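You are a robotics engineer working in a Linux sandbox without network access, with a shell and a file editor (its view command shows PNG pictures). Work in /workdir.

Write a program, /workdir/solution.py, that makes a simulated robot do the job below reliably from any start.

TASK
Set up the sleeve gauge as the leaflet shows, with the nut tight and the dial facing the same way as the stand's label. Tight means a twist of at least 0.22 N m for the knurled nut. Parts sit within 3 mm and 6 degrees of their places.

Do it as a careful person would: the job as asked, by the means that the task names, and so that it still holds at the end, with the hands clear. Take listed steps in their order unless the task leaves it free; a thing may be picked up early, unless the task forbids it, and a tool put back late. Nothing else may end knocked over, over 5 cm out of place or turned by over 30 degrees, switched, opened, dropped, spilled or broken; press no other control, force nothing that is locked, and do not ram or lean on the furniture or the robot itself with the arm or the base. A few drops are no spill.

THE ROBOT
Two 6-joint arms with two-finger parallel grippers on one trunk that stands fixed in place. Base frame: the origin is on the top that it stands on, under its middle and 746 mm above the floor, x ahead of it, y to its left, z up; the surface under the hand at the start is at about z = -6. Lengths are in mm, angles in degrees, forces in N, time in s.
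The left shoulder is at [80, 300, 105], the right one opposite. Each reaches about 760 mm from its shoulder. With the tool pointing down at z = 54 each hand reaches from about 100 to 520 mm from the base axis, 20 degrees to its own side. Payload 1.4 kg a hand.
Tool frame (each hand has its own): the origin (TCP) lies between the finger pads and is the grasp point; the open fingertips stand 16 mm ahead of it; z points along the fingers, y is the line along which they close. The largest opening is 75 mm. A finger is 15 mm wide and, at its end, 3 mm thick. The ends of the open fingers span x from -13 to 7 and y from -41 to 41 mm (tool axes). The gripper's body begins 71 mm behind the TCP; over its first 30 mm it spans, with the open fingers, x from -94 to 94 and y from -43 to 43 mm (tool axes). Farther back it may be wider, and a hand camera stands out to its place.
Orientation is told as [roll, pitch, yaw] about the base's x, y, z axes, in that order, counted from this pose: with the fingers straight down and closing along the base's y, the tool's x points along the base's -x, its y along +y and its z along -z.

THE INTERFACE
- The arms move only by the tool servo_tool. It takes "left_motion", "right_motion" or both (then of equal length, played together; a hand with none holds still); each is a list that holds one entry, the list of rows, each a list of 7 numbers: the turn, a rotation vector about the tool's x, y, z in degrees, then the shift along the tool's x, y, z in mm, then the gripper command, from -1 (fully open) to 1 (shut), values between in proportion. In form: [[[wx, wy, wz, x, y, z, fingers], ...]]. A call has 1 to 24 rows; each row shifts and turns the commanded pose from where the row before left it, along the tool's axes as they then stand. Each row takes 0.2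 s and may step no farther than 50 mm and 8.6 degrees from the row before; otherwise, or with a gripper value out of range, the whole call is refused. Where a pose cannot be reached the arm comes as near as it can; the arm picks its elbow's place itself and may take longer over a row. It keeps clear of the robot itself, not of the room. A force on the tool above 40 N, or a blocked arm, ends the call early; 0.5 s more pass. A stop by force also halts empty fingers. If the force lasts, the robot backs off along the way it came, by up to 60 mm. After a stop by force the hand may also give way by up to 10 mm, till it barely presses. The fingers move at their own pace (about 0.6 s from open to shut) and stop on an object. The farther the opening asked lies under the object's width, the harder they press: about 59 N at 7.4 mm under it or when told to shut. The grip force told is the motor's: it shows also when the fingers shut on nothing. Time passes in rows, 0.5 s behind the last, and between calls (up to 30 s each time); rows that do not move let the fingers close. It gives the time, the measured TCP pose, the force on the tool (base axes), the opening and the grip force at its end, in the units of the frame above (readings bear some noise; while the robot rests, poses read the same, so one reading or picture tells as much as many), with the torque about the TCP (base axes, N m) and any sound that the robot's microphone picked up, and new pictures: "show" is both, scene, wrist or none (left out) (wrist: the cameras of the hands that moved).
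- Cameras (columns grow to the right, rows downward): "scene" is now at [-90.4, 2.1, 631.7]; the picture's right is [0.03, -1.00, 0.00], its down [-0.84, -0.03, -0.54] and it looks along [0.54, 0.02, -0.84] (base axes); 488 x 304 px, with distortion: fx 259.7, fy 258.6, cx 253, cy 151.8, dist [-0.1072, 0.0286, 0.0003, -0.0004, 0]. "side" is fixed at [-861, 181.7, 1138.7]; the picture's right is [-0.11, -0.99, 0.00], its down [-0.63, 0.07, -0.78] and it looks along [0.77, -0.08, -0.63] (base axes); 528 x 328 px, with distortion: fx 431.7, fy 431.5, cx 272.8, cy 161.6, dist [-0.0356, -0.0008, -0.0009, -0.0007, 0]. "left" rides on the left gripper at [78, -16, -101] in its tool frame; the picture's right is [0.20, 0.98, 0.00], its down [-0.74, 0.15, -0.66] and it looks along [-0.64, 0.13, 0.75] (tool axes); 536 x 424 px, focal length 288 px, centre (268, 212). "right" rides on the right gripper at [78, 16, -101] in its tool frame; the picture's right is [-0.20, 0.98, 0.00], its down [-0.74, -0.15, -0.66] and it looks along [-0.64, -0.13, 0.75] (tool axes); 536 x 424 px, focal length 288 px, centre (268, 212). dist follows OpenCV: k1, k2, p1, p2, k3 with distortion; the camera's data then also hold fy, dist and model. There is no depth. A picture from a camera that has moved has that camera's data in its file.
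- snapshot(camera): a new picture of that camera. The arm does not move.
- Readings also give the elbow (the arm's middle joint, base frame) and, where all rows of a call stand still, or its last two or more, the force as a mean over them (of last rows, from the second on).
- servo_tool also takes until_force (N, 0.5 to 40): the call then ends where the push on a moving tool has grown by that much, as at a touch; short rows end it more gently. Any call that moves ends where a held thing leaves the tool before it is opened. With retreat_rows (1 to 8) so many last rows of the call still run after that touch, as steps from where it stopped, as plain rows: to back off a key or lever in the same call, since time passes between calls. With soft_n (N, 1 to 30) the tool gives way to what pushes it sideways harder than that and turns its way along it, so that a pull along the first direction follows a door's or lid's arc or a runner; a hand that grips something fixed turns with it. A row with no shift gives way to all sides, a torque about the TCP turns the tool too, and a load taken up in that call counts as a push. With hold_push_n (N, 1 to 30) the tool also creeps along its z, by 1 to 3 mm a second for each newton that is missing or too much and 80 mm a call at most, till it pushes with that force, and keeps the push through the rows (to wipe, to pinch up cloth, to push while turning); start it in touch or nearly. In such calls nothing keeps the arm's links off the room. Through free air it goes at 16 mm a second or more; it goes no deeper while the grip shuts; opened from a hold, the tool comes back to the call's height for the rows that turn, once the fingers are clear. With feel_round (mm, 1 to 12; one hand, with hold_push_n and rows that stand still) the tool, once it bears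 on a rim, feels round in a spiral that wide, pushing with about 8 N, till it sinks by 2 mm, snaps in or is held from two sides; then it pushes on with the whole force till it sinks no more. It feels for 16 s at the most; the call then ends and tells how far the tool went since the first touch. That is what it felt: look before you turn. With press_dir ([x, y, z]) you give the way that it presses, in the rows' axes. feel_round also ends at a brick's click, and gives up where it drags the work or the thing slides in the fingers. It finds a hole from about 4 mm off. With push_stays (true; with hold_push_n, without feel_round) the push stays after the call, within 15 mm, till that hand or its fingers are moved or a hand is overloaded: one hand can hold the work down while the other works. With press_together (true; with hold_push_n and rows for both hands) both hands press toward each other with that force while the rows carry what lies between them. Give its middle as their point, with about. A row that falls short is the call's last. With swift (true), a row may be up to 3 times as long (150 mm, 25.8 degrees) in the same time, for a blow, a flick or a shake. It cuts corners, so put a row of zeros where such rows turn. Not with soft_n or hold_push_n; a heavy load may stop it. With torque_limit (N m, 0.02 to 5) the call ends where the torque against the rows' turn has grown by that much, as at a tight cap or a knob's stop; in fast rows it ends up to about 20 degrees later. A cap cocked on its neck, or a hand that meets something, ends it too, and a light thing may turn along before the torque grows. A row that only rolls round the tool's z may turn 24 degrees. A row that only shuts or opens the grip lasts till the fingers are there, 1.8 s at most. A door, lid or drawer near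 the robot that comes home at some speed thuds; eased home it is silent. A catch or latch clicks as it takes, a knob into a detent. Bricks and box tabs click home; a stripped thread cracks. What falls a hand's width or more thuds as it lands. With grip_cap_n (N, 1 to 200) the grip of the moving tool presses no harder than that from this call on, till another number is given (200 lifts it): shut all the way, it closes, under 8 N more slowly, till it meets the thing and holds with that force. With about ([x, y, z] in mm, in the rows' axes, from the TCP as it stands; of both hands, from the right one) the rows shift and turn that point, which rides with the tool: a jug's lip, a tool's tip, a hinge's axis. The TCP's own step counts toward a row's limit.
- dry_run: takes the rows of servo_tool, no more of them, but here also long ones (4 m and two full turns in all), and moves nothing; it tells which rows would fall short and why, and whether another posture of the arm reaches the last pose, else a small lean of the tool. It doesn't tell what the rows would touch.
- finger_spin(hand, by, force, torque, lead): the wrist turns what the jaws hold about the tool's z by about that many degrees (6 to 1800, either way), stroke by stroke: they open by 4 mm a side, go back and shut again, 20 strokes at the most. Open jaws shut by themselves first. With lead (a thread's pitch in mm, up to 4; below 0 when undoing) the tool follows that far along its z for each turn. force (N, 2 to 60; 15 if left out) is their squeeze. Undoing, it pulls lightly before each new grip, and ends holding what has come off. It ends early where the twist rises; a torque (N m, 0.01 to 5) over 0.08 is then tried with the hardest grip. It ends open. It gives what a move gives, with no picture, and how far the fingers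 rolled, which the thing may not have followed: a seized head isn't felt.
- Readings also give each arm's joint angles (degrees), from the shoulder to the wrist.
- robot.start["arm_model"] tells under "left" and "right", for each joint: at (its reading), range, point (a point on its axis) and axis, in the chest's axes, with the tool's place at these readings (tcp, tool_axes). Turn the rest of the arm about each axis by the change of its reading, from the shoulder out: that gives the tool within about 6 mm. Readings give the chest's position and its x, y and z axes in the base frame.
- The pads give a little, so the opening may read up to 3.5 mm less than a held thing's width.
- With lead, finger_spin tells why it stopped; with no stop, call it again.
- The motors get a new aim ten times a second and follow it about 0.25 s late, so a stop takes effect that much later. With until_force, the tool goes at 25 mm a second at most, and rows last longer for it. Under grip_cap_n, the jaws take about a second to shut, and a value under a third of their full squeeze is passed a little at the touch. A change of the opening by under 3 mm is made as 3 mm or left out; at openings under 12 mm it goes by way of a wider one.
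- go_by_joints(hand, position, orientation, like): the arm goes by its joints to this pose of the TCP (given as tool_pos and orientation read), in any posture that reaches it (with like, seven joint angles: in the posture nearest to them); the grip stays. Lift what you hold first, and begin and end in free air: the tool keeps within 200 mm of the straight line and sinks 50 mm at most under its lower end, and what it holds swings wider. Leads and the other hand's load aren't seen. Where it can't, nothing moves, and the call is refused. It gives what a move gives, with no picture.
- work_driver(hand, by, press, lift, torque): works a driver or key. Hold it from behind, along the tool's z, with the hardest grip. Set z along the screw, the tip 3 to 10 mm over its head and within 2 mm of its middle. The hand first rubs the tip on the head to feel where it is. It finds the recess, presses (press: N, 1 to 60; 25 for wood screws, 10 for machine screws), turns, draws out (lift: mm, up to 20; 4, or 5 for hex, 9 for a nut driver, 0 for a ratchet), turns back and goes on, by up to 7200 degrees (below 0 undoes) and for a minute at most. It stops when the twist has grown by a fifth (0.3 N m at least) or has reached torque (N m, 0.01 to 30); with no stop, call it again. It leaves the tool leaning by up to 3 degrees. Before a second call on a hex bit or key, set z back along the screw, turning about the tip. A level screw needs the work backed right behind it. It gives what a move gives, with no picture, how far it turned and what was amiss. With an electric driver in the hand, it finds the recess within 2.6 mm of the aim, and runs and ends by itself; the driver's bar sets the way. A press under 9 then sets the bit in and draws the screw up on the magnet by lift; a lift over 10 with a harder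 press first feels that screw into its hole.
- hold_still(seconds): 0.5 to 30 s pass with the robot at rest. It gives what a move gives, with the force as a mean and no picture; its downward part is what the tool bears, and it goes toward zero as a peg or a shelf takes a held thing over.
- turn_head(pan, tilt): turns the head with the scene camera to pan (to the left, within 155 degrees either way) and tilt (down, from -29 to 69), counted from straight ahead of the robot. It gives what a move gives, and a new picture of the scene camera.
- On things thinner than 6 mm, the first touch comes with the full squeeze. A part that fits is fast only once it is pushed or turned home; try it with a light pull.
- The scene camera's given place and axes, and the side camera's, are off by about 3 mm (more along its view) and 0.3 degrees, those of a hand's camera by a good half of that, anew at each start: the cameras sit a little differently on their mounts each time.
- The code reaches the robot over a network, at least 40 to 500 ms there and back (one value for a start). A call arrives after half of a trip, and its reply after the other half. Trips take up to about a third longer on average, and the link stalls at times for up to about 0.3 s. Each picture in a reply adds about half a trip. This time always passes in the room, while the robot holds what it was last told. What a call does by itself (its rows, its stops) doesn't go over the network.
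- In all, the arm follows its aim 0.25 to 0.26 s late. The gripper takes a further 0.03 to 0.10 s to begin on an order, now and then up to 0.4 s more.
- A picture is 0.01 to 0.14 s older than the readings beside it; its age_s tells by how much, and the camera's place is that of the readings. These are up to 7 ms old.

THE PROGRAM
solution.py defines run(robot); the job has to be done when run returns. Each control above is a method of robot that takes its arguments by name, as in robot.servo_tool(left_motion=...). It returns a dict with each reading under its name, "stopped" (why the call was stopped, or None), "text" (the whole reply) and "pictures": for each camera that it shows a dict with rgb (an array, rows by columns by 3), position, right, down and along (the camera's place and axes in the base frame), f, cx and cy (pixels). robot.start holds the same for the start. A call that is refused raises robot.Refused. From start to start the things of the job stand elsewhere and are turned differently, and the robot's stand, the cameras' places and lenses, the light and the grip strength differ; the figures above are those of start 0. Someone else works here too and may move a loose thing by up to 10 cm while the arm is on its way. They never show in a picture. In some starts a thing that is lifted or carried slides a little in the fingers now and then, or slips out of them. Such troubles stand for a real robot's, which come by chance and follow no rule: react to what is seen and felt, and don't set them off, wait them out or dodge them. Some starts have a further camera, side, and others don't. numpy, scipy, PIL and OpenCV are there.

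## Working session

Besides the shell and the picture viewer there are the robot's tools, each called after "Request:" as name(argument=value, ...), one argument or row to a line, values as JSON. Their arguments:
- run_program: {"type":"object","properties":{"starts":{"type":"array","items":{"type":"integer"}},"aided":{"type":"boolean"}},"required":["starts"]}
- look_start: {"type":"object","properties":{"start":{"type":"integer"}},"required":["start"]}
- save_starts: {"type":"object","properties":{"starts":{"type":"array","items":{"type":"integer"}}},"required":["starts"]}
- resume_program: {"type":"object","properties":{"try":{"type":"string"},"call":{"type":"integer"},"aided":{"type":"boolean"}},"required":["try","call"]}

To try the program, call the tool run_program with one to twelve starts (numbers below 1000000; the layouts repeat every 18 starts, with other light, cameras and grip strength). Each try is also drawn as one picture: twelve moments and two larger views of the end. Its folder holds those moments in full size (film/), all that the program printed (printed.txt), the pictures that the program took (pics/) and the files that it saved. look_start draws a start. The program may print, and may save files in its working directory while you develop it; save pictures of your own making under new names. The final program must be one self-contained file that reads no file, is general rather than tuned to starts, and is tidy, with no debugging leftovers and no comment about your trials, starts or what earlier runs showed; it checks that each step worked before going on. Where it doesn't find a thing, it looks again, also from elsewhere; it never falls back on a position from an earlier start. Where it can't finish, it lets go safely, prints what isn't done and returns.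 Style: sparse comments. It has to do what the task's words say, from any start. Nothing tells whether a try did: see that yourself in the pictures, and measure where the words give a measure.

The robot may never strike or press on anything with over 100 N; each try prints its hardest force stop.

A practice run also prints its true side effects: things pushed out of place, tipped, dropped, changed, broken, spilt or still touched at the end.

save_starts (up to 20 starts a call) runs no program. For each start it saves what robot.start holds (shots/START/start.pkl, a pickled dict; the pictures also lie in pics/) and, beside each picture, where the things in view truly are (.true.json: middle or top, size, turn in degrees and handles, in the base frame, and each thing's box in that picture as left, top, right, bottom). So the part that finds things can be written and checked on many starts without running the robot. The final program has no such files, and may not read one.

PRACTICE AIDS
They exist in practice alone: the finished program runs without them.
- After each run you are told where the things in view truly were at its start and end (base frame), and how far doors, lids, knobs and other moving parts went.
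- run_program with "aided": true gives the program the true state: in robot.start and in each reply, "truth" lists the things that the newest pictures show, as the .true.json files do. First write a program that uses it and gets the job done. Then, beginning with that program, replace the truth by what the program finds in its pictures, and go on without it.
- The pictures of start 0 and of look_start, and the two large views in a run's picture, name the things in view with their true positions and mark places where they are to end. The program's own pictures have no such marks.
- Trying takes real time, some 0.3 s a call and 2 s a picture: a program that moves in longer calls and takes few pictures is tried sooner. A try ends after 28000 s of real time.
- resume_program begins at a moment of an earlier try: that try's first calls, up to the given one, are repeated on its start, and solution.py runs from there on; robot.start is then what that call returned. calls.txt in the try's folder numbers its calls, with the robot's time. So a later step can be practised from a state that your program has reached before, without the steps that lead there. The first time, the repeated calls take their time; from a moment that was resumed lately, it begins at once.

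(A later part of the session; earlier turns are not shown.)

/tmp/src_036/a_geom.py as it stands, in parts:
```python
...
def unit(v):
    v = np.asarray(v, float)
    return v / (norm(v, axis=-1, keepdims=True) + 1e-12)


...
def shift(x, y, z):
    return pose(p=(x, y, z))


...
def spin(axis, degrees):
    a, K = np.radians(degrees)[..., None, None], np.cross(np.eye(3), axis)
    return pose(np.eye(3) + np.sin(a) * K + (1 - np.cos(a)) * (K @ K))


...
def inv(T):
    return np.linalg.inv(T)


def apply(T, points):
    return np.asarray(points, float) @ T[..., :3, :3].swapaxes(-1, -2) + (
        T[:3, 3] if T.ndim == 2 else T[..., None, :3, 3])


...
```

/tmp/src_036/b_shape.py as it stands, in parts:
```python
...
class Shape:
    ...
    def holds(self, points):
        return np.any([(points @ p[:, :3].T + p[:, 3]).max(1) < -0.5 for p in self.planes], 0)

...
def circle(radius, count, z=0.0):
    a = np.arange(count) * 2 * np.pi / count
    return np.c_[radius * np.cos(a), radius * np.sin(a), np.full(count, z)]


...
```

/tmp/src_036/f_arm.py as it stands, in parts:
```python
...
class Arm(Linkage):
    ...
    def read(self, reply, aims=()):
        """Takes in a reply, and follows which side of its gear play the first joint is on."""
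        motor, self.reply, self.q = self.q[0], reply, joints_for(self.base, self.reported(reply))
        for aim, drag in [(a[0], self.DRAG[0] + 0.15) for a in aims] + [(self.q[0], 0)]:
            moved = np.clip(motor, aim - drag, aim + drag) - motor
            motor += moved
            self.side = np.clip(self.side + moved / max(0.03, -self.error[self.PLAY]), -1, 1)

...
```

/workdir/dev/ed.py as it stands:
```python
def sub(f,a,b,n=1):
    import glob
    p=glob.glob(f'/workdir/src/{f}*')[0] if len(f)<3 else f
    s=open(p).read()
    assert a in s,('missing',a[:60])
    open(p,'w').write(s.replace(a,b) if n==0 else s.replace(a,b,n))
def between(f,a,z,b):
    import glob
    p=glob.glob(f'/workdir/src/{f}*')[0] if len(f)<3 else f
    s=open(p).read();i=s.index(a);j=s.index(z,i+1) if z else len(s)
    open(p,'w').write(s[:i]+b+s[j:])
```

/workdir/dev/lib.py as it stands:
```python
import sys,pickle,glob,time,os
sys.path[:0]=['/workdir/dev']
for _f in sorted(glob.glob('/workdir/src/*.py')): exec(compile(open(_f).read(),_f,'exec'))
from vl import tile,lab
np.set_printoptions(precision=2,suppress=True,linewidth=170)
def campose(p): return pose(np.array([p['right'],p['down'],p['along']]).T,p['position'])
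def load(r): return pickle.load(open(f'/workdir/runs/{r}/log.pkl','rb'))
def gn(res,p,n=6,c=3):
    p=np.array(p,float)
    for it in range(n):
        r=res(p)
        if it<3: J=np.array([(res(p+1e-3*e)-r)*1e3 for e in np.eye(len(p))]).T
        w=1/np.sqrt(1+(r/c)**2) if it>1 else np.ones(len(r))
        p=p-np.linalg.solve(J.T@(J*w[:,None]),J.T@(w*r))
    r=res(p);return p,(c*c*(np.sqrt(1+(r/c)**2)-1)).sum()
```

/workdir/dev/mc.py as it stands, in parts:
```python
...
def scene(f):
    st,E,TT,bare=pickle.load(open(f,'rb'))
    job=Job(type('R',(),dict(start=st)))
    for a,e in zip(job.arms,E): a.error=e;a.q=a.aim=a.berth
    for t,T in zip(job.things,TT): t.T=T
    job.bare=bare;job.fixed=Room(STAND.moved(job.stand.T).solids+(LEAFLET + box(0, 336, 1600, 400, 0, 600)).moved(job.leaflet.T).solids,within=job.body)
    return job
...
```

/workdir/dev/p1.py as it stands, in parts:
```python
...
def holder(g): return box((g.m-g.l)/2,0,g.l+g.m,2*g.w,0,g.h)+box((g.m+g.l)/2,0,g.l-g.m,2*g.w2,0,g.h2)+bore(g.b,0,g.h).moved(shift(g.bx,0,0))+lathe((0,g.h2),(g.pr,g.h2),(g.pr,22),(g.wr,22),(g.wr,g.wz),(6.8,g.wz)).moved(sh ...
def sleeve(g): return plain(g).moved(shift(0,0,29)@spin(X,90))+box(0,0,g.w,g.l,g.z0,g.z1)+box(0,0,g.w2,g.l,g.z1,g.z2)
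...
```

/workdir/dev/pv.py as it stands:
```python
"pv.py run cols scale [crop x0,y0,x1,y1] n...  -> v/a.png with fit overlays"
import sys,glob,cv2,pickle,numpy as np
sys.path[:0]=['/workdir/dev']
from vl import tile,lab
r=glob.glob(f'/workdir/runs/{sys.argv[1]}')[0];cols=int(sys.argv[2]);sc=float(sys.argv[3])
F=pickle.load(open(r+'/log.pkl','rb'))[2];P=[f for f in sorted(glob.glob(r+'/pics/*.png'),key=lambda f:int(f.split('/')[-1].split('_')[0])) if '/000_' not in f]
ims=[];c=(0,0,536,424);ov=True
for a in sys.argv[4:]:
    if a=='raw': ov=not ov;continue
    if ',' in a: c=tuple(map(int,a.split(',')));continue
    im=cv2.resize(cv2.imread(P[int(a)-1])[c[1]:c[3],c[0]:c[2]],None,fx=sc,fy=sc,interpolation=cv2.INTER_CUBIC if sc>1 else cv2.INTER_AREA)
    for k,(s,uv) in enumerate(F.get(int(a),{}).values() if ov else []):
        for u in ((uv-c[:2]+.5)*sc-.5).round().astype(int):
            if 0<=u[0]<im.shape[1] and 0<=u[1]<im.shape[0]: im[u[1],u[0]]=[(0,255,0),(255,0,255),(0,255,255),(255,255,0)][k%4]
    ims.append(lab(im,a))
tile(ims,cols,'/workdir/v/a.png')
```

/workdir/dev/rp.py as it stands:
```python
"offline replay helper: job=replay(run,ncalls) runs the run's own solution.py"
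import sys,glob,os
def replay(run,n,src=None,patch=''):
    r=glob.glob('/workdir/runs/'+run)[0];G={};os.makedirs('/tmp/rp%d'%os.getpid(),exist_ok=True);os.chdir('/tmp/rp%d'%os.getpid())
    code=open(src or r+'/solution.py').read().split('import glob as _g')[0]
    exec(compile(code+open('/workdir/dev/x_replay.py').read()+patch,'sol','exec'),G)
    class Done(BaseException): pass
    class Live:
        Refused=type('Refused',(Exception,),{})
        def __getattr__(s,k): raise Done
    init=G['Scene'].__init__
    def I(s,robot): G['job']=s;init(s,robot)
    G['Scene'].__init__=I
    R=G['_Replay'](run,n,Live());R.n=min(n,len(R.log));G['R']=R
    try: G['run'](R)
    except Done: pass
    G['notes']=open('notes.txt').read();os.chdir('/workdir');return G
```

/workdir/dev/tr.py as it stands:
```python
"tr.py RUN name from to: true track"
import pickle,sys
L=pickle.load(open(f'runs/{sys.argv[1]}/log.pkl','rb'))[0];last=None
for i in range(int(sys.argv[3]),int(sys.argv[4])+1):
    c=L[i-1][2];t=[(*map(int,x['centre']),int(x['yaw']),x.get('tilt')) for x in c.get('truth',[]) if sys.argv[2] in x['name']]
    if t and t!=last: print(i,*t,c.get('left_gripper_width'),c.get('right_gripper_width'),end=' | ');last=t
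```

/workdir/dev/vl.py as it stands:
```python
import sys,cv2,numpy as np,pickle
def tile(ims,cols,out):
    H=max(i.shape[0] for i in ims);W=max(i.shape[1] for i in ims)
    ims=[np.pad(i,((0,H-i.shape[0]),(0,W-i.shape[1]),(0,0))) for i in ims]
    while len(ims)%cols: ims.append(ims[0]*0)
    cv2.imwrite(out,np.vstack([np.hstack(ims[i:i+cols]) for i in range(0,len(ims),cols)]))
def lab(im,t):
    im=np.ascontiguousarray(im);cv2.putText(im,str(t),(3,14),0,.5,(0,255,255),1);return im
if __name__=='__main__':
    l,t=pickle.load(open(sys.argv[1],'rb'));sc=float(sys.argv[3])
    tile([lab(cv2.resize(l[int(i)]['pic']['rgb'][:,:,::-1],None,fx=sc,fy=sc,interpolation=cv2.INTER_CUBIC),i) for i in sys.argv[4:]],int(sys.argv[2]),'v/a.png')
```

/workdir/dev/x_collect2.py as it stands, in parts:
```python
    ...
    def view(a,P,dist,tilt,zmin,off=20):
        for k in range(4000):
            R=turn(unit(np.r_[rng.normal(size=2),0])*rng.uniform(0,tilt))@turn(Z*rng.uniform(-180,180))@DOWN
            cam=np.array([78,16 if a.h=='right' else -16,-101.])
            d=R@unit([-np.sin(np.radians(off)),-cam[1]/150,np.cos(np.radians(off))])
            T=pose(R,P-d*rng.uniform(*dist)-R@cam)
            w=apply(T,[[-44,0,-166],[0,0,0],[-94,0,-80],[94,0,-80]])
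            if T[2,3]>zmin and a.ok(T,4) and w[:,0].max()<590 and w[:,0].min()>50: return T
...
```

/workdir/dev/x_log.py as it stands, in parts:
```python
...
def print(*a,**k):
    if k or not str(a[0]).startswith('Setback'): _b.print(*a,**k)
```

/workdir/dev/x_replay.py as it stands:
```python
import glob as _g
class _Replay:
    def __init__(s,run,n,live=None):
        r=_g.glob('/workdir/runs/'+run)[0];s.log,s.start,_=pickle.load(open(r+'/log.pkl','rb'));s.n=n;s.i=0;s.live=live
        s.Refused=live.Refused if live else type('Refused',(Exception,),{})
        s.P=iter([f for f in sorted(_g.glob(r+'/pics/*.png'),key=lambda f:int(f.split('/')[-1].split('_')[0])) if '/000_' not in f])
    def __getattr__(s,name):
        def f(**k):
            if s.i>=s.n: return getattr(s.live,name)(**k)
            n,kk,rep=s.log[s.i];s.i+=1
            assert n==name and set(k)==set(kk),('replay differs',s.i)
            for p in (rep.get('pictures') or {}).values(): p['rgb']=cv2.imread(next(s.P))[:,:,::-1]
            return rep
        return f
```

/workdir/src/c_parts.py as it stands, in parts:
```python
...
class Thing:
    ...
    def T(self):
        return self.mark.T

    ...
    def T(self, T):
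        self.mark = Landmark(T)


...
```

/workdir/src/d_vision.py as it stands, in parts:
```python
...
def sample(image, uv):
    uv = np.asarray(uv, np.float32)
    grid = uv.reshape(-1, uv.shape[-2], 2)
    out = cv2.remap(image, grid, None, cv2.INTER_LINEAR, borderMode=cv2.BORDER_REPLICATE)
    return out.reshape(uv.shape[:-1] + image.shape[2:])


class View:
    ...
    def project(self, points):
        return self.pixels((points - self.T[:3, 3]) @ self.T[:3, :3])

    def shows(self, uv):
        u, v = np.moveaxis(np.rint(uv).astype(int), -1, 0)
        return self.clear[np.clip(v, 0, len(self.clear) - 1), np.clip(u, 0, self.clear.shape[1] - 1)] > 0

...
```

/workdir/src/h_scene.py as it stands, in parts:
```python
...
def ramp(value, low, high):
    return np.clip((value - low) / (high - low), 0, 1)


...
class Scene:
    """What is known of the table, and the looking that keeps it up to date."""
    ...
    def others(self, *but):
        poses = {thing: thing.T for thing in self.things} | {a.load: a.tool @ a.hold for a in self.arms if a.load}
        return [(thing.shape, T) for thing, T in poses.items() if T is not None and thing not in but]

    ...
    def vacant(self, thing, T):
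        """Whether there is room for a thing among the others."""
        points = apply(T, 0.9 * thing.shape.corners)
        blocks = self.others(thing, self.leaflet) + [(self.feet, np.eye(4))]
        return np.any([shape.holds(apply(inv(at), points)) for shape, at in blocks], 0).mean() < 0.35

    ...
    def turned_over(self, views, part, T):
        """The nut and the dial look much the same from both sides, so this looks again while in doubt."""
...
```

```bash
cd /workdir; dev/s 037 | cut -c1-900; echo; sed -n '/== dial/,$p' runs/037_start63/notes.txt | grep -v "~" | cut -c1-150 | head -150
```

```text
63  |vee:L |sle:L |spa:R |gau:R |was:R |nut:L(170,t6.0) |dia:RsL!86!aRsaaaa!126!aaaaR!160!aaaaa!193!aaaaa!224!aaaaa!257!aaaaa!290!aaaaa!323! [1772/323] cpu1614
67 a |vee:L |sle:L |spa:R |gau:R |was:R |nut:R(165,t6.0) |dia:aRsL [938/122] cpu179
101  |vee:R |sle:R |spa:R |gau:R |was:R |nut:R(180,t0.0) |dia:R [755/88] cpu73
137  |vee:R |sle:R |spa:R |gau:R |was:R |nut:R(180,t0.0) |dia:R [738/84] cpu73
155  |vee:R |sle:R |spa:R |gau:R |was:R |nut:R(180,t0.0) |dia:R [738/84] cpu76
169  |vee:L!27! |sle:L |spa:R |gau:RsR |was:R |nut:R(145,t24.0) |dia:L [840/90] cpu82
101 [465/75] pull 140 0.8;137 [463/71] pull 140 1.1;155 [451/71] pull 130 1.0;169 [121/27] left slip;169 [487/75] pull 75 9.5;169 [518/77] pull 75 0.9;63 [468/71] pull 105 7.8;63 [507/73] pull 105 2.4;63 [836/86] left slip;63 [1021/126] dial is not in sight;63 [1155/160] dial has been moved;63 [1279/193] dial is not in sight;63 [1396/224] dial is not in sight;63 [1520/257] dial is not in sight;63 [1643/290] dial is not in sight;63 [1765/323] dial is not in sight;67 [563/96] pull 130 1.1;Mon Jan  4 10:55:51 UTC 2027

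[750/75] == dial
[755/77]     sight stand 0.71 n241 [ 0.  -0.  -0.1  0.2 -0.3 -0.3] 
[755/77]     sight stand 0.68 n326 [ 0.1 -0.2  0.2  0.1  0.2  0.3] 
[755/77]   seated gauge arm 0.74 n346 [0.1 0.2 0.2 0.1] 0.75 [ 0.3 -1.3  0.   0.3  0.2  0.5]
[762/79]     dial [492. -89.   9.] 95 match joint 0.69 n 2 = 0.74
[762/79]     dial [492. -89.   9.] -76 match joint 0.50 n 2 = 0.58
[762/79]     dial [492. -89.   9.] 94 match joint 0.69 n 2 = 0.63
[762/79]     dial [492. -89.   9.] -86 match joint 0.68 n 2 = 0.62
[762/79]     dial [492. -89.   9.] -179 match joint 0.48 n 2 = 0.42
[762/79]     votes dial [2. 2.]
[762/79]   plan dial right grasp 36 site 29 cost 16.3 pick 2.2 put 0.6
[770/80]     sight dial 0.75 n308 [-0.  -0.3 -0.1 -0.8  0.3  0.9] 
[772/81]     sight dial 0.69 n316 [ 0.  -0.1  0.  -0.6  0.4  1.4] 
[779/81]   grasp miss [-0.9  0.6  0.5  0.4  0.1  0.8] tilt 5.0
[780/81]   width 53.2
[786/82]     hold dial 0.67 n261 [-0.5 -0.   0.2  0.2 -0.   0.7]
[786/82]     off [-0.3 -0.8  0.5  1.2  0.2 27.3]
[799/82]   lowered dial 0.5 [ 0.1 -0.   0.5] tilt 5.0
[811/84]     dial [ 163. -105.    9.] 90 match joint 0.63 n 2 = 0.68
[811/84]     dial [ 163. -105.    9.] -90 match joint 0.61 n 2 = 0.56
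[811/84]     dial [ 163. -105.    9.] 90 match joint 0.63 n 2 = 0.58
[811/84]     dial [ 163. -105.    9.] -81 match joint 0.48 n 2 = 0.53
[811/84]     dial [ 163. -105.    9.] -81 match joint 0.48 n 2 = 0.45
[811/84]     votes dial [2. 2.]
[811/84]   plan dial left grasp 30 site 1 cost 9.5 pick 2.7 put 2.8
[824/85]     sight dial 0.55 n276 [ 0.1 -0.5  0.5 -1.  -0.4 -0.3] 
[826/86]     sight dial 0.51 n238 [-0.2 -0.5  0.3 -0.7 -0.5 -0.2] 
[831/86]   grasp miss [ 0.2 -0.8  0.1  0.2  0.8 -0.3] tilt 43.0
[832/86]   width 53.2
[836/86] STOP stopped in row 7 (left hand): the held thing left the tool; the commanded pose is now the measured one
[836/86] SETBACK the left arm stopped in row 7 (left hand): the held thing left the tool; the commanded pose is now the measured one
[848/88]     dial [144. -84.   9.] -53 match joint 0.46 n 2 = 0.31
[848/88]     dial [144. -84.   9.] 131 match joint 0.54 n 2 = 0.59
[848/88]     dial [144. -84.   9.] 137 match joint 0.45 n 2 = 0.27
[848/88]     dial [143. -84.   9.] -49 match joint 0.55 n 2 = 0.46
[851/89]     askew dial [154.4 -94.1  90.7] [ 0.2  0.9 -0.4] 0.14483566071534018 0.05360846782743501
[861/92]     votes dial [ 0.   0.2 -0.9 -0.6 -0.1]
[861/92]   plan dial right grasp 27 site 220 cost 22.1 pick 2.1 put 5.2
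[872/93]     sight dial 0.64 n277 [-0.   0.   3.8 -0.3 -1.1 -0.7] 
[874/94]     sight dial 0.71 n262 [ 0.  -0.   2.7 -0.3 -1.1 -0.5] 
[878/94]   grasp miss [-0.5 -0.1 -0.   0.3  0.3 -0.7] tilt 30.0
[879/94]   width 52.9
[885/95]     hold dial 0.84 n192 [-0.3 -0.1 -0.8 -0.  -0.  -0.2]
[885/95]     sight dial holder 0.59 n119 [-0.3  0.  -0.5 -1.  -0.7  0.4] 
[885/95]     off [-1.7 -0.6  1.4 -2.6  1.1  1.9]
[889/96]     hold dial 0.85 n193 [-0.1 -0.1 -0.2 -0.   0.   0.2]
[889/96]     sight dial holder 0.60 n126 [-0.1 -0.  -0.3 -0.8  0.5  0.1] 
[889/96]     off [ 0.1 -0.   0.2  0.3 -1.2  4.1]
[905/96]   lowered dial 0.0 [ 0.4 -0.2  0. ] tilt 61.0
[916/98]     dial [ 397. -262.   63.] -8 match joint 0.65 n 2 = 0.00
[916/98]     dial [ 397. -262.   63.] 172 match joint 0.65 n 2 = 0.00
[916/98]     dial [ 415. -271.    9.] -162 match joint 0.20 n 2 = 0.00
[916/98]     dial [ 393. -254.    9.] -91 match joint 0.20 n 2 = 0.00
[916/98]     dial [ 415. -269.    9.] 18 match joint 0.28 n 2 = 0.00
[922/100]     dial [343. 112.   9.] 35 match joint 0.76 n 1 = 0.00
[922/100]     dial [343. 108.   9.] -147 match joint 0.75 n 1 = 0.00
[922/100]     dial [342. 114.   9.] -10 match joint 0.00 n 1 = 0.00
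[922/100]     dial [335. 102.   9.] -13 match joint 0.43 n 1 = 0.00
[922/100]     dial [ 428. -389.    9.] -178 match joint 0.11 n 1 = 0.00
[974/114]     dial [753. 257.   9.] 162 match joint 0.23 n 1 = 0.06
[974/114]     dial [749. 271.   9.] -22 match joint 0.13 n 1 = 0.05
[974/114]     dial [750. 262.   9.] -18 match joint 0.18 n 1 = 0.04
[974/114]     dial [401. -33.   9.] -157 match joint 0.14 n 4 = 0.00
[974/114]     dial [746. 278.   9.] 168 match joint 0.09 n 1 = 0.03
[981/116]     dial [ 17. -11.  63.] -82 match joint 0.19 n 2 = 0.14
[981/116]     dial [27. -6.  9.] -46 match joint 0.18 n 2 = 0.00
[981/116]     dial [32. -7.  9.] 129 match joint 0.21 n 2 = 0.00
[981/116]     dial [31. -0.  9.] 13 match joint 0.20 n 2 = 0.12
[981/116]     dial [ 30. -12.  63.] 74 match joint 0.14 n 2 = 0.12
[985/117]     askew dial [ 36.  -14.9  29.2] [-0.8  0.3  0.6] 0.20937455183987316 0.2596952693488397
[995/119]     dial [ 116. -325.   63.] -98 match joint 0.14 n 2 = 0.11
[995/119]     dial [ 120. -326.   63.] -108 match joint 0.12 n 2 = 0.08
[995/119]     dial [ 118. -333.    9.] 20 match joint 0.11 n 2 = 0.00
[995/119]     dial [ 118. -333.    9.] -161 match joint 0.11 n 2 = 0.00
[995/119]     dial [ 128. -359.    9.] 152 match joint 0.08 n 2 = 0.03
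[998/120]     askew dial [ 102.7 -351.1   33.2] [-1.   0.1  0.2] 0.24468877034976316 0.2982491260108292
[1008/122]     dial [ 649. -138.   63.] -143 match joint 0.18 n 2 = 0.14
[1008/122]     dial [ 671. -176.    9.] 32 match joint 0.16 n 2 = 0.10
[1008/122]     dial [ 650. -165.   63.] -86 match joint 0.14 n 2 = 0.10
[1008/122]     dial [ 650. -137.    9.] -160 match joint 0.16 n 2 = 0.12
[1008/122]     dial [ 667. -138.    9.] 42 match joint 0.17 n 2 = 0.11
[1011/123]     askew dial [ 670.2 -176.    -6.8] [0.9 0.1 0.5] 0.20361414077731083 0.2127321525456918
[1018/125]     dial [ 410. -375.   63.] -177 match joint 0.10 n 2 = 0.05
[1018/125]     dial [ 411. -374.   63.] 6 match joint 0.13 n 2 = 0.05
[1018/125]     dial [ 419. -394.    9.] -16 match joint 0.07 n 2 = 0.01
[1018/125]     dial [ 418. -395.    9.] 164 match joint 0.05 n 2 = 0.02
[1018/125]     dial [ 436. -386.    9.] 65 match joint 0.04 n 2 = 0.01
[1021/126]     askew dial [ 396.  -265.2   67.4] [ 0.2  1.  -0. ] 0.514071296651292 0.4695963901654227
[1021/126] SETBACK the dial is not in sight
[1030/128]     dial [ 398. -262.   63.] 171 match joint 0.64 n 2 = 0.00
[1030/128]     dial [ 398. -262.   63.] -9 match joint 0.55 n 2 = 0.00
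[1030/128]     dial [ 402. -289.    9.] 79 match joint 0.10 n 2 = 0.00
[1030/128]     dial [ 401. -288.    9.] -96 match joint 0.10 n 2 = 0.00
[1030/128]     dial [ 392. -259.    9.] 1 match joint 0.16 n 2 = 0.00
[1036/130]     dial [336. 116.   9.] -89 match joint 0.36 n 1 = 0.00
[1036/130]     dial [342. 106.   9.] 158 match joint 0.24 n 1 = 0.00
[1036/130]     dial [342. 111.   9.] 80 match joint 0.00 n 1 = 0.00
[1036/130]     dial [335. 102.   9.] -40 match joint 0.17 n 1 = 0.00
[1036/130]     dial [ 425. -389.    9.] 178 match joint 0.12 n 1 = 0.00
[1088/144]     dial [737. 254.   9.] 110 match joint 0.17 n 1 = 0.09
[1088/144]     dial [753. 249.   9.] -82 match joint 0.29 n 1 = 0.15
[1088/144]     dial [744. 256.   9.] -70 match joint 0.16 n 1 = 0.06
[1088/144]     dial [400. -40.   9.] -164 match joint 0.16 n 4 = 0.00
[1088/144]     dial [ 741. -213.    9.] -160 match joint 0.00 n 1 = 0.08
[1099/146]     dial [ 134. -325.   63.] 87 match joint 0.10 n 2 = 0.03
[1099/146]     dial [ 134. -318.   63.] -88 match joint 0.12 n 2 = 0.06
[1099/146]     dial [ 125. -335.    9.] 25 match joint 0.09 n 2 = 0.00
[1099/146]     dial [ 124. -336.    9.] -156 match joint 0.09 n 2 = 0.00
[1099/146]     dial [ 119. -337.    9.] -17 match joint 0.08 n 2 = 0.04
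[1102/147]     askew dial [ 111.5 -349.4   18. ] [ 1.  -0.  -0.3] 0.2680406711885529 0.2618500205580233
[1108/149]     dial [31. -6.  9.] 25 match joint 0.20 n 2 = 0.13
[1108/149]     dial [31. -7.  9.] -155 match joint 0.19 n 2 = 0.12
[1108/149]     dial [ 23. -14.   9.] -167 match joint 0.18 n 2 = 0.12
[1108/149]     dial [ 20. -19.   9.] 7 match joint 0.17 n 2 = 0.12
[1108/149]     dial [32.  1. 63.] -91 match joint 0.09 n 2 = 0.08
[1112/150]     askew dial [37.2 -5.8 27.5] [-0.8  0.1  0.6] 0.18574123269507228 0.22327725303846993
[1122/152]     dial [ 669. -130.   63.] 95 match joint 0.12 n 2 = 0.14
[1122/152]     dial [ 665. -173.   63.] -176 match joint 0.13 n 2 = 0.09
[1122/152]     dial [ 667. -130.    9.] -90 match joint 0.13 n 2 = 0.08
[1122/152]     dial [ 667. -130.    9.] 90 match joint 0.13 n 2 = 0.07
[1122/152]     dial [ 665. -128.    9.] -149 match joint 0.14 n 2 = 0.09
[1126/153]     askew dial [ 653.1 -140.2   11.7] [-0.9 -0.3 -0.3] 0.19673408481142574 0.20529687664795007
[1133/155]     dial [ 427. -412.   63.] 98 match joint 0.08 n 2 = 0.03
[1133/155]     dial [ 432. -409.   63.] -70 match joint 0.05 n 2 = 0.02
[1133/155]     dial [ 424. -388.    9.] -6 match joint 0.05 n 2 = 0.00
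[1133/155]     dial [ 425. -388.    9.] 173 match joint 0.05 n 2 = 0.00
[1133/155]     dial [ 441. -399.    9.] 5 match joint 0.04 n 2 = 0.02
[1136/156]     askew dial [ 416.2 -269.7   85.2] [ 0.2  1.  -0. ] 0.5158121008995917 0.5041461062046553
[1147/159]     votes dial [0.  0.  0.5 0.9 1. ]
[1147/159]   plan dial right grasp 182 site 1 cost 5.7 pick 0.7 put 0.9
[1155/160]     sight dial 0.25 n180 [ -0.3   0.    0.4 -19.3   9.1  -4.9] WIDE
[1155/160] SETBACK the dial has been moved
[1165/162]     dial [ 418. -264.    9.] 18 match joint 0.15 n 2 = 0.00
[1165/162]     dial [ 410. -251.    9.] 108 match joint 0.14 n 2 = 0.00
[1165/162]     dial [ 420. -252.    9.] -167 match joint 0.27 n 2 = 0.00
[1165/162]     dial [ 422. -268.    9.] -174 match joint 0.14 n 2 = 0.00
[1168/163]     askew dial [ 398.  -262.    63.3] [0.1 1.  0. ] 0.7027131020043477 0.6958814579007013
[1174/165]     dial [ 646. -136.    9.] 15 match joint 0.24 n 2 = 0.18
[1174/165]     dial [ 646. -136.    9.] -165 match joint 0.23 n 2 = 0.15
[1174/165]     dial [ 667. -175.    9.] 28 match joint 0.27 n 2 = 0.18
[1174/165]     dial [ 654. -164.    9.] -165 match joint 0.23 n 2 = 0.20
[1174/165]     dial [ 365. -200.    9.] 6 match joint 0.08 n 2 = 0.00
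[1180/167]     dial [ 674. -162.    9.] 180 match joint 0.12 n 2 = 0.12
[1180/167]     dial [ 671. -163.    9.] -143 match joint 0.16 n 2 = 0.10
[1180/167]     dial [ 675. -164.    9.] -1 match joint 0.17 n 2 = 0.12
[1180/167]     dial [ 680. -176.    9.] -80 match joint 0.13 n 2 = 0.09
[1232/181]     dial [748. 275.   9.] 159 match joint 0.16 n 1 = 0.03
[1232/181]     dial [745. 283.   9.] 48 match joint 0.14 n 1 = 0.04
[1232/181]     dial [403. -35.   9.] -160 match joint 0.11 n 4 = 0.00
[1232/181]     dial [748. 276.   9.] -20 match joint 0.15 n 1 = 0.04
```

View /workdir/runs/037_start63/film.png

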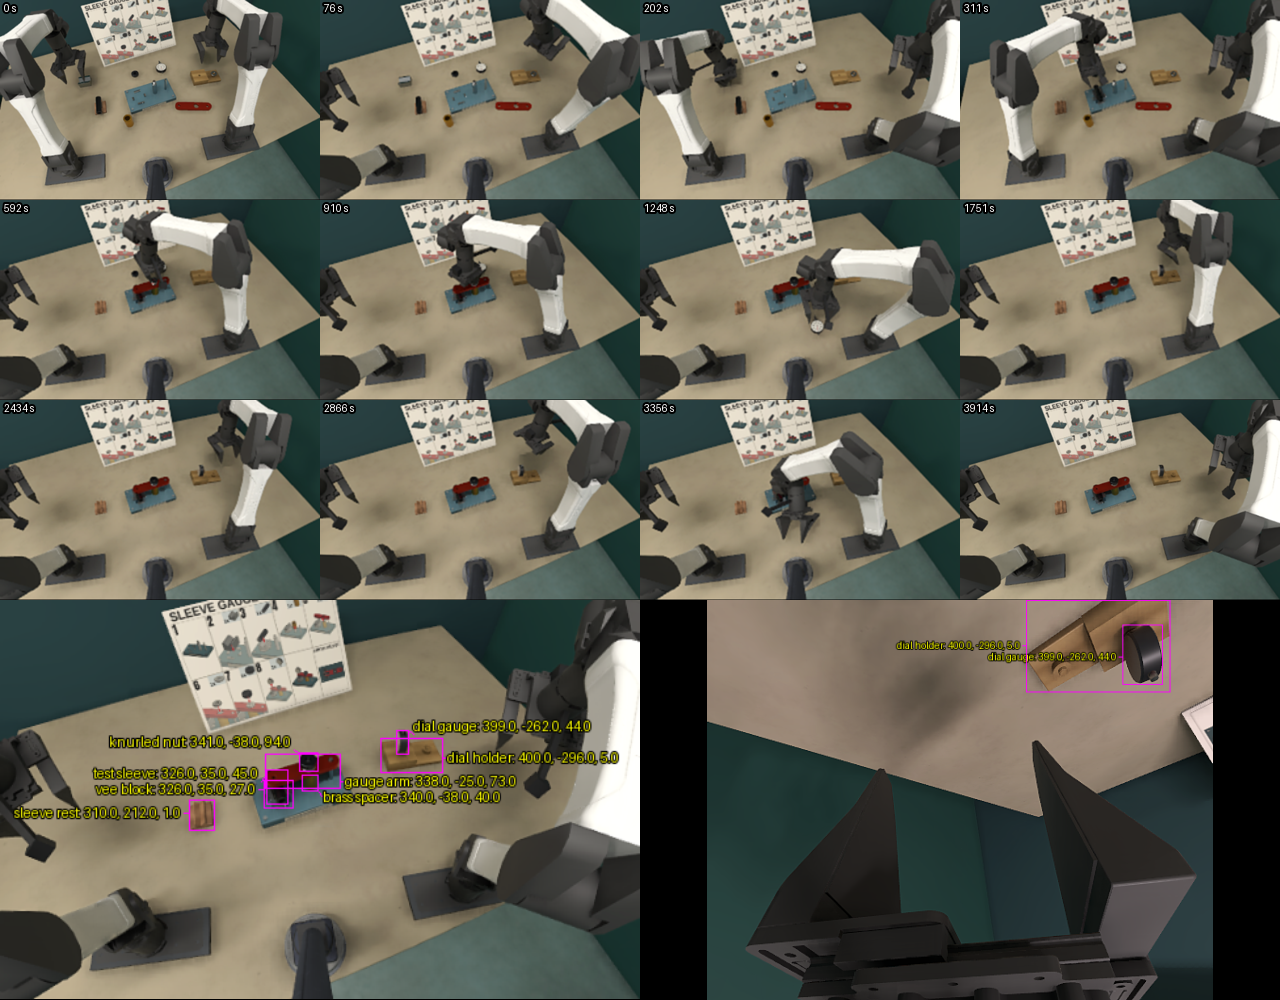

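```bash
cd /workdir && sed -n 5,45p src/b_shape.py; sed -n 69,90p src/b_shape.py; cat > /tmp/m.py <<'E'
exec(open('dev/mc.py').read().split("if __name__")[0])
job=scene('dev/state/028_start36.pkl')
def fr(p,T):
    blocks=job.others(p,job.leaflet)+[(job.feet,np.eye(4))]
    return [np.any([s.holds(apply(inv(at)@T,pts)) for s,at in blocks],0).mean().round(2) for pts in (0.9*p.shape.corners,p.inside,0.95*p.shape.edges[::5,:3])]
print('sleeve rest',fr(job.sleeve,job.sleeve.T));print('washer holder',fr(job.washer,job.holder.T@shift(40,0,25)));print('dial holder',fr(job.dial,job.holder.T@shift(-35,0,63)@spin(X,90)))
for p in job.parts:
    print(p.name,[fr(p,shift(1.5,0,h)@p.home) for h in (-1.5,0,p.entry/2)]);p.T=p.home
print('holder',fr(job.holder,job.holder.T))
E
OMP_NUM_THREADS=1 timeout 540 python /tmp/m.py | sed 's/np.float64//g'
```

```text
class Shape:
    """Sampled edges and the convex solids that can hide them. An edge holds its point, its tangent,
    the normals of the faces to its right and left, its weights as a crease and as an outline, and
    the two faces' tones (-1 black, 1 white, 0 unknown)."""

    par = 1.0  # how well the edges show, against those of a plain part

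    def __init__(self, edges, solids):
        self.edges, self.solids = np.array(edges, float).reshape(-1, 16), solids
        self.corners = np.vstack(solids) if solids else np.zeros((0, 3))

    def planes(self):
        return [np.unique(ConvexHull(s).equations.round(5), axis=0) for s in self.solids]

    def __add__(self, other):
        return Shape(np.vstack([self.edges, other.edges]), self.solids + other.solids)

    def moved(self, T):
        e = self.edges.copy()
        e[:, :12] = (e[:, :12].reshape(-1, 3) @ T[:3, :3].T).reshape(-1, 12)
        e[:, :3] += T[:3, 3]
        return Shape(e, [apply(T, s) for s in self.solids])

    def stressed(self):
        return Shape(self.edges * np.r_[np.ones(12), 2, 2, 1, 1], self.solids)

    def holds(self, points):
        return np.any([(points @ p[:, :3].T + p[:, 3]).max(1) < -0.5 for p in self.planes], 0)

    def hides(self, points, eye, grow=-0.3):
        hidden = np.zeros(len(points), bool)
        for planes in self.planes:
            outside = points @ planes[:, :3].T + planes[:, 3] - grow
            rate = (eye - points) @ planes[:, :3].T
            at = -outside / np.where(abs(rate) < 1e-9, 1e-9, rate)
            enter = np.where(rate < 0, at, 0).max(1, initial=0)
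            leave = np.where(rate >= 0, at, 1).min(1, initial=1)
            hidden |= enter < leave
        return hidden

def lathe(*profile, tones=0):
    """A turned part from its (radius, height) profile: up the outside, then down the bore."""
    P = np.array(profile, float)
    step = np.roll(P, -1, 0) - P
    normals, tones = unit(np.c_[step[:, 1], -step[:, 0]]), np.broadcast_to(tones, len(P))
    edges, solids = [], []
    for k in np.flatnonzero(P[:, 0]):
        (r, z), (dr, dz), before, n = P[k], step[k], normals[k - 1], normals[k]
        for u in circle(1, max(12, round(r * 4.2))):
            edges.append(np.r_[u * r + Z * z, -u[1], u[0], 0, u * before[0] + Z * before[1],
                               u * n[0] + Z * n[1], 0.6, 1, tones[k - 1], tones[k]])
        if dz > 0:
            solids.append(np.vstack([circle(r, 20, z), circle(r + dr, 20, z + dz)]))
        if dz > 1.4:
            ring = circle(1, 96)
            for i in range(0, 96, 2):
                edges += edge(ring[i] * r + Z * z, ring[i] * (r + dr) + Z * (z + dz),
                              ring[i + 1] * n[0] + Z * n[1], ring[i - 1] * n[0] + Z * n[1], 0, tones[k])
    return Shape(edges, solids)


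def tube(bore, radius, z0, z1, tones=0):
sleeve rest [(0.0), (0.16), (0.16)]
washer holder [(0.0), (0.0), (0.0)]
dial holder [(0.39), (0.23), (0.19)]
vee block [[(0.0), (0.0), (0.0)], [(0.0), (0.0), (0.0)], [(0.0), (0.0), (0.0)]]
sleeve [[(0.0), (0.0), (0.0)], [(0.0), (0.0), (0.0)], [(0.0), (0.0), (0.0)]]
spacer [[(0.0), (0.03), (0.01)], [(0.0), (0.03), (0.02)], [(0.0), (0.03), (0.01)]]
gauge arm [[(0.0), (0.08), (0.03)], [(0.0), (0.1), (0.02)], [(0.0), (0.02), (0.0)]]
washer [[(0.5), (0.03), (0.3)], [(0.0), (0.08), (0.03)], [(0.0), (0.08), (0.03)]]
nut [[(0.0), (0.02), (0.0)], [(0.0), (0.02), (0.0)], [(0.0), (0.02), (0.0)]]
dial [[(0.11), (0.18), (0.11)], [(0.22), (0.15), (0.11)], [(0.17), (0.08), (0.08)]]
holder [(0.0), (0.0), (0.0)]
```

```bash
cd /workdir && python - <<'E'
import sys;sys.path.insert(0,'dev')
from ed import *
sub('h','points = apply(T, 0.9 * thing.shape.corners)','points = apply(T, thing.inside)')
E
python dev/tr.py 037_start63 dial 825 920 | tail -12; python dev/pv.py 037_start63 3 0.8 raw 87 88 89 90 91 92; grep -h "votes" runs/02[6-9]*/notes.txt runs/03*/notes.txt | awk '{$1="";print}' | sort | uniq -c | sort -k3,3 -k1,1nr | cut -c1-70 | awk 'NF>5' | head -50
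```

```text
825 (174, -104, -1, 90, 90) (400, -296, 5, -88, 0) 70.2 75.1 | 832 (174, -103, -1, 90, 90) (400, -296, 5, -88, 0) 53.2 75.1 | 834 (174, -105, 47, 90, 90) (400, -296, 5, -88, 0) 53.2 75.1 | 835 (174, -105, 48, 90, 90) (400, -296, 5, -88, 0) None None | 836 (153, -76, -1, -46, 90) (400, -296, 5, -88, 0) 0.0 75.1 | 879 (153, -76, 0, -46, 90) (400, -296, 5, -88, 0) 74.8 52.9 | 881 (154, -77, 46, -46, 90) (400, -296, 5, -88, 0) 74.8 52.9 | 883 (264, -123, 67, -117, 49) (400, -296, 5, -88, 0) 74.8 52.9 | 884 (396, -261, 75, 173, 2) (400, -296, 5, -88, 0) 74.8 52.9 | 885 (396, -261, 74, 173, 2) (400, -296, 5, -88, 0) 74.8 52.9 | 886 (398, -263, 71, 172, 0) (400, -296, 5, -88, 0) 74.8 52.9 | 887 (399, -263, 72, 171, 1) (400, -296, 5, -88, 0) 74.8 52.9 | 888 (399, -263, 72, 172, 0) (400, -296, 5, -88, 0) 74.8 52.9 | 890 (398, -262, 69, 172, 1) (400, -296, 5, -88, 0) 74.8 52.9 | 891 (399, -263, 68, 172, 1) (400, -296, 5, -88, 0) 74.8 52.9 | 892 (399, -262, 69, 172, 1) (400, -296, 5, -88, 0) 74.8 52.9 | 896 (398, -262, 67, 172, 1) (400, -296, 5, -88, 0) 74.8 52.9 | 897 (399, -262, 63, 172, 0) (400, -296, 5, -88, 0) 74.8 52.9 | 898 (399, -262, 62, 172, 1) (400, -296, 5, -88, 0) 74.8 52.9 | 899 (399, -262, 58, 172, 1) (400, -296, 5, -88, 0) 74.8 52.9 | 900 (399, -262, 57, 172, 1) (400, -296, 5, -88, 0) 74.8 52.9 | 901 (398, -262, 51, 172, 1) (400, -296, 5, -88, 0) 74.8 52.9 | 902 (399, -262, 50, 172, 0) (400, -296, 5, -88, 0) 74.8 52.9 | 903 (399, -262, 48, 172, 0) (400, -296, 5, -88, 0) 74.8 52.9 | 904 (398, -262, 46, 172, 0) (400, -296, 5, -88, 0) 74.8 52.9 | 905 (399, -262, 44, 172, 0) (400, -296, 5, -88, 0) 74.8 52.9 | 906 (399, -262, 44, 172, 1) (400, -296, 5, -88, 0) 74.8 52.9 | 907 (399, -262, 44, 172, 0) (400, -296, 5, -88, 0) 74.8 69.1 |      18  votes dial [0.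 0. 2. 2.]
     14  votes dial [2. 0. 2.]
      2  votes dial [0. 0. 2. 1.3]
      1  votes dial [ 0. 0. -2. -2.]
      1  votes dial [ 0. 0.2 -0.9 -0.6 -0.1]
      1  votes dial [-0.8 0. -1.3 -1.6]
      1  votes dial [0. 0. 0.5 0.9 1. ]
      1  votes dial [0. 0. 1.2 0.8 0.7]
      1  votes dial [0. 0. 1.3 1.3]
      1  votes dial [0. 0. 1.8 1. ]
      1  votes dial [0. 0. 2. 1.7]
      1  votes dial [0.9 2. ]
      1  votes dial [1. 0. 2.]
      1  votes dial [1.4 0. 2. ]
      1  votes dial [1.5 0. 2. ]
      1  votes dial [1.6 2. ]
      1  votes dial [1.7 0. 2. ]
      1  votes dial [1.9 2. ]
     30  votes nut [0. 2. 2.]
      3  votes nut [0. 0. 2. 2.]
      2  votes nut [0. 1.8 2. ]
      1  votes nut [0. 1.7 2. ]
      1  votes nut [0. 1.9 2. ]
      1  votes nut [0. 2. 1.9]
```

View /workdir/v/a.png

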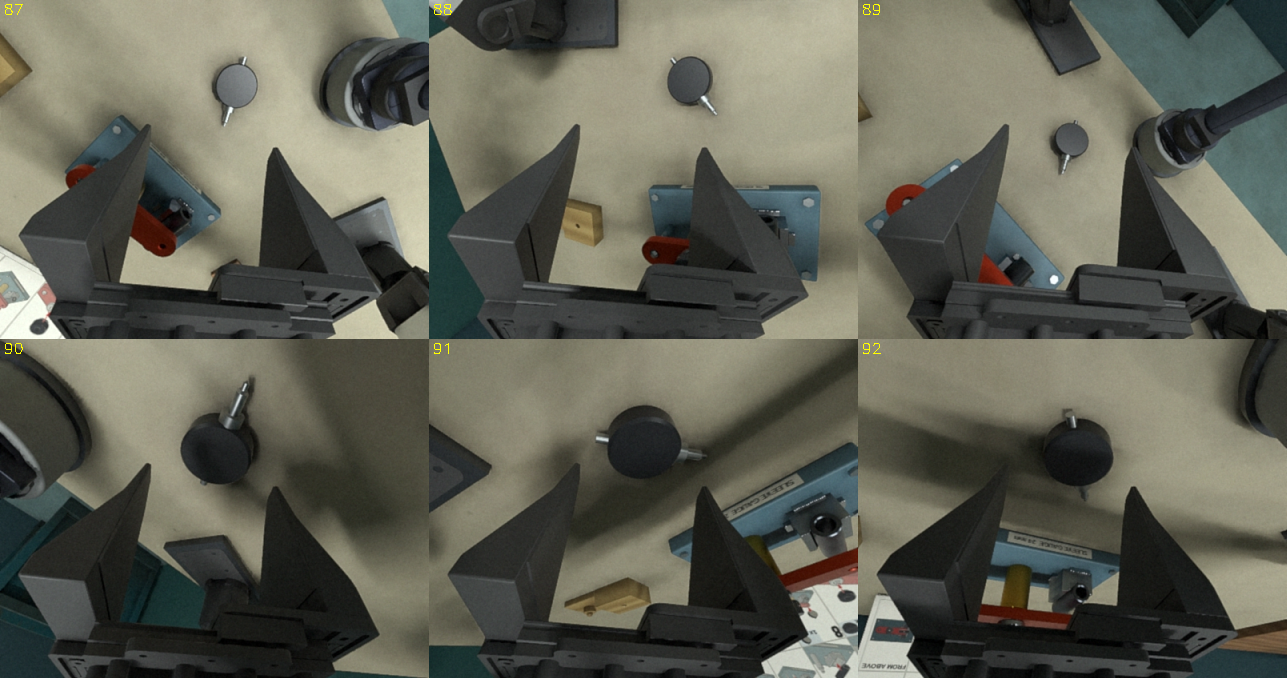

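```bash
cd /workdir && mkdir -p dev/votes && cat > dev/vo.py <<'E'
"vo.py RUN: saves every dial vote's view -> dev/votes/RUN.pkl"
import sys,pickle;sys.path.insert(0,'dev')
from rp import *
r=sys.argv[1]
G=replay(r,1150,patch='''
_V=[];_v=Scene.vote
def _vote(s,view,part,T):
    x=_v(s,view,part,T)
    if part is s.dial: _V.append((view.rgb.astype(np.uint8),view.clear,inv(view.T)@T,view.f,view.centre,x,view.grain))
    return x
Scene.vote=_vote
''')
pickle.dump(G['_V'],open(f'dev/votes/{r}.pkl','wb'))
E
(ls -d runs/037* runs/036* runs/030* runs/029* runs/028* runs/027* runs/026* | sort -r | xargs -n1 basename | grep -v 036_start101 | OMP_NUM_THREADS=1 xargs -P2 -n1 timeout 600 python dev/vo.py > /tmp/vo.log 2>&1); ls dev/votes | wc -l
```

```text
Still running in the background as job /tmp/bash_jobs.1000/cb1668140aa2 (pid 13649).
```

```bash
cd /workdir; for i in $(seq 55); do [ -f /tmp/bash_jobs.1000/cb1668140aa2/rc ] && break; sleep 10; done; ls dev/votes | wc -l; tail -3 /tmp/vo.log
```

```text
29
The gauge is set up.
The gauge is set up.
The gauge is set up.
```

```bash
cd /workdir; for i in $(seq 50); do [ -f /tmp/bash_jobs.1000/cb1668140aa2/rc ] && break; sleep 10; done; ls dev/votes | wc -l; cat > dev/vo2.py <<'E'
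exec(open('dev/lib.py').read())
D=[]
for f in sorted(glob.glob('dev/votes/*.pkl')):
    for rgb,clear,T,ff,c,x,grain in pickle.load(open(f,'rb')):
        pr=lambda p:(lambda l:l[...,:2]/l[...,2:]*ff+c)(apply(T,p))
        facing=unit(-T[:3,3])@T[:3,2]
        uv=pr(np.vstack([circle(r,30,9*np.sign(facing)) for r in (12,15,18,21)]));uv=uv[sample(clear,uv)>0]
        if abs(facing)<.45 or len(uv)<40: continue
        g=np.mgrid[-30:30:1.,-30:30:1.].reshape(2,-1).T
        patch=sample(rgb,pr(np.c_[g,np.full(len(g),9*np.sign(facing))]).reshape(60,60,2))
        D.append(dict(r=f[10:-4],rgb=rgb,clear=clear,uv=uv,x=x*np.sign(facing),patch=patch,grain=grain,pr=(T,ff,c,np.sign(facing))))
E
cat > /tmp/m.py <<'E'
exec(open('dev/vo2.py').read())
D.sort(key=lambda d:d['x']);print(len(D),sum(d['x']>1.99 for d in D),sum(d['x']<-1.99 for d in D))
tile([lab(cv2.resize(d['patch'][:,:,::-1],(90,90)),f"{d['x']:.1f}") for d in D if abs(d['x'])<1.99],14,'v/a.png')
E
OMP_NUM_THREADS=1 python /tmp/m.py
```

```text
39
273 224 4
```

View /workdir/v/a.png

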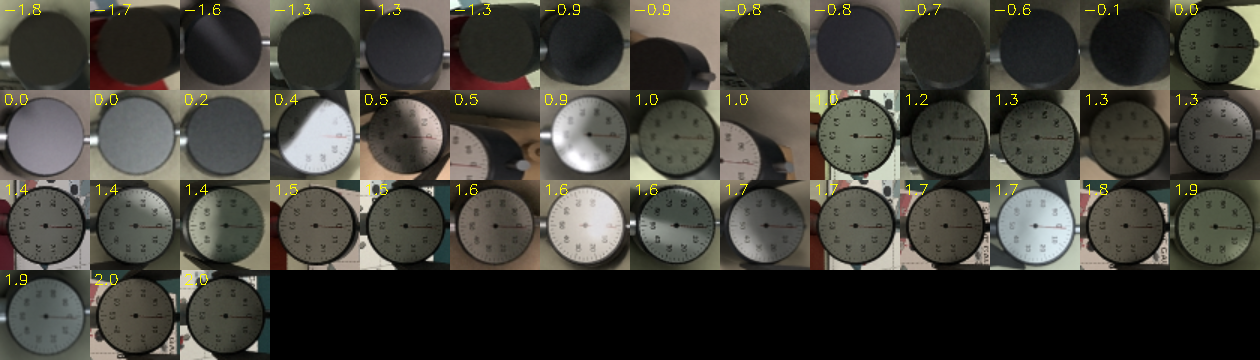

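```bash
cd /workdir; cat > /tmp/m.py <<'E'
exec(open('dev/vo2.py').read())
D.sort(key=lambda d:d['x'])
for d in D:
    T,ff,c,s=d['pr'];pr=lambda p:(lambda l:l[...,:2]/l[...,2:]*ff+c)(apply(T,p))
    grey=np.log(cv2.GaussianBlur(d['rgb'].astype(np.float32).mean(2),(0,0),.7)+25)
    m=cv2.morphologyEx(grey,cv2.MORPH_BLACKHAT,np.ones((7,7)))
    b=pr(np.vstack([circle(r,20,9*s) for r in (6,8)]))
    d['ink']=np.percentile(sample(m,d['uv']),85);d['blank']=np.percentile(sample(m,b),70)
    g=np.log(cv2.GaussianBlur(d['rgb'][...,1].astype(np.float32),(0,0),1)+10);d['white']=np.median(sample(g,d['uv']))-np.percentile(g[d['clear']>0],70)
    d['e']=d['ink']-1.4*d['blank']
for d in D[:24]: print(d['r'],*[f"{k} {d[k]:.3f}" for k in ('x','ink','blank','e','white')])
F=sorted(D[24:],key=lambda d:d['e'])
print([f"{d['e']:.3f}/{d['white']:.1f}" for d in F[:16]])
tile([lab(cv2.resize(d['patch'][:,:,::-1],(90,90)),f"{d['e']:.3f}") for d in sorted(D,key=lambda d:d['e'])[:42]],14,'v/a.png')
E
OMP_NUM_THREADS=1 python /tmp/m.py
```

```text
026_start31 x -2.000 ink 0.014 blank 0.009 e 0.002 white -1.258
026_start31 x -2.000 ink 0.015 blank 0.013 e -0.004 white -1.393
029_start44 x -2.000 ink 0.015 blank 0.014 e -0.004 white -1.117
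029_start44 x -2.000 ink 0.012 blank 0.011 e -0.002 white -1.115
027_start49 x -1.777 ink 0.021 blank 0.012 e 0.003 white -1.409
027_start49 x -1.712 ink 0.022 blank 0.018 e -0.003 white -1.501
029_start44 x -1.556 ink 0.026 blank 0.005 e 0.019 white -1.224
037_start67 x -1.300 ink 0.033 blank 0.024 e -0.001 white -1.363
029_start44 x -1.280 ink 0.020 blank 0.016 e -0.003 white -0.970
037_start67 x -1.280 ink 0.033 blank 0.028 e -0.006 white -1.420
037_start63 x -0.924 ink 0.042 blank 0.038 e -0.012 white -1.155
037_start63 x -0.871 ink 0.030 blank 0.018 e 0.004 white -0.967
037_start67 x -0.789 ink 0.045 blank 0.032 e 0.000 white -1.282
029_start44 x -0.777 ink 0.027 blank 0.021 e -0.002 white -0.916
037_start67 x -0.691 ink 0.048 blank 0.031 e 0.004 white -1.378
037_start63 x -0.552 ink 0.051 blank 0.033 e 0.004 white -1.206
037_start63 x -0.129 ink 0.062 blank 0.054 e -0.014 white -1.609
026_start28 x 0.000 ink 0.094 blank 0.009 e 0.081 white -1.249
029_start44 x 0.000 ink 0.006 blank 0.002 e 0.002 white -0.038
037_start63 x 0.000 ink 0.014 blank 0.005 e 0.007 white -0.312
037_start63 x 0.159 ink 0.027 blank 0.013 e 0.009 white -0.682
026_start32 x 0.370 ink 0.024 blank 0.005 e 0.018 white 0.070
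030_start45 x 0.494 ink 0.063 blank 0.017 e 0.039 white -0.959
037_start63 x 0.509 ink 0.109 blank 0.028 e 0.069 white -0.973
['0.022/-0.3', '0.029/-0.2', '0.032/-0.4', '0.034/-0.1', '0.036/0.1', '0.038/-0.1', '0.040/-0.2', '0.041/-0.0', '0.042/-0.6', '0.044/-0.6', '0.048/-0.6', '0.049/-0.6', '0.051/0.4', '0.053/-0.6', '0.055/-0.6', '0.057/-0.2']
```

View /workdir/v/a.png

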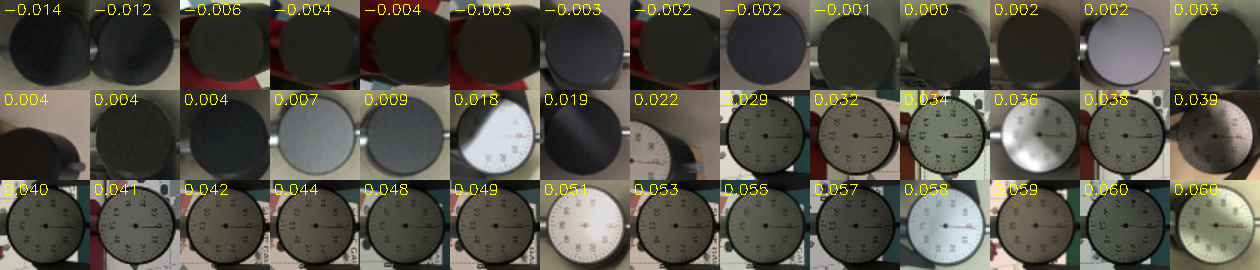

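```bash
cd /workdir && cat > /tmp/e.py <<'E'
import sys;sys.path.insert(0,'dev')
from ed import *
between('h','        uv = view.project(apply(T, np.vstack([circle(r, 30','    def turned_over(','''        blank, numerals = (view.project(apply(T, np.vstack([circle(r, 30, 9 * np.sign(facing)) for r in radii])))
                           for radii in ((6, 8), (12, 15, 18, 21)))
        numerals = numerals[view.shows(numerals)]
        if abs(facing) < 0.45 or len(numerals) < 40:
            return 0
        grey = np.log(cv2.GaussianBlur(view.rgb.mean(2), (0, 0), 0.7) + 25)
        specks = cv2.morphologyEx(grey, cv2.MORPH_BLACKHAT, np.ones((7, 7)))
        ink = np.percentile(sample(specks, numerals), 85) - 1.4 * np.percentile(sample(specks, blank), 70)
        white = np.median(sample(view.hues, numerals)[:, 0])
        return np.sign(facing) * (2.8 * ramp(ink, 0.008, 0.032) + 1.2 * ramp(white, -1.2, -0.6) - 2)

''')
E
python /tmp/e.py; dev/b; python -c "import solution"; rm -f notes.txt
```

```text
(no output)
```

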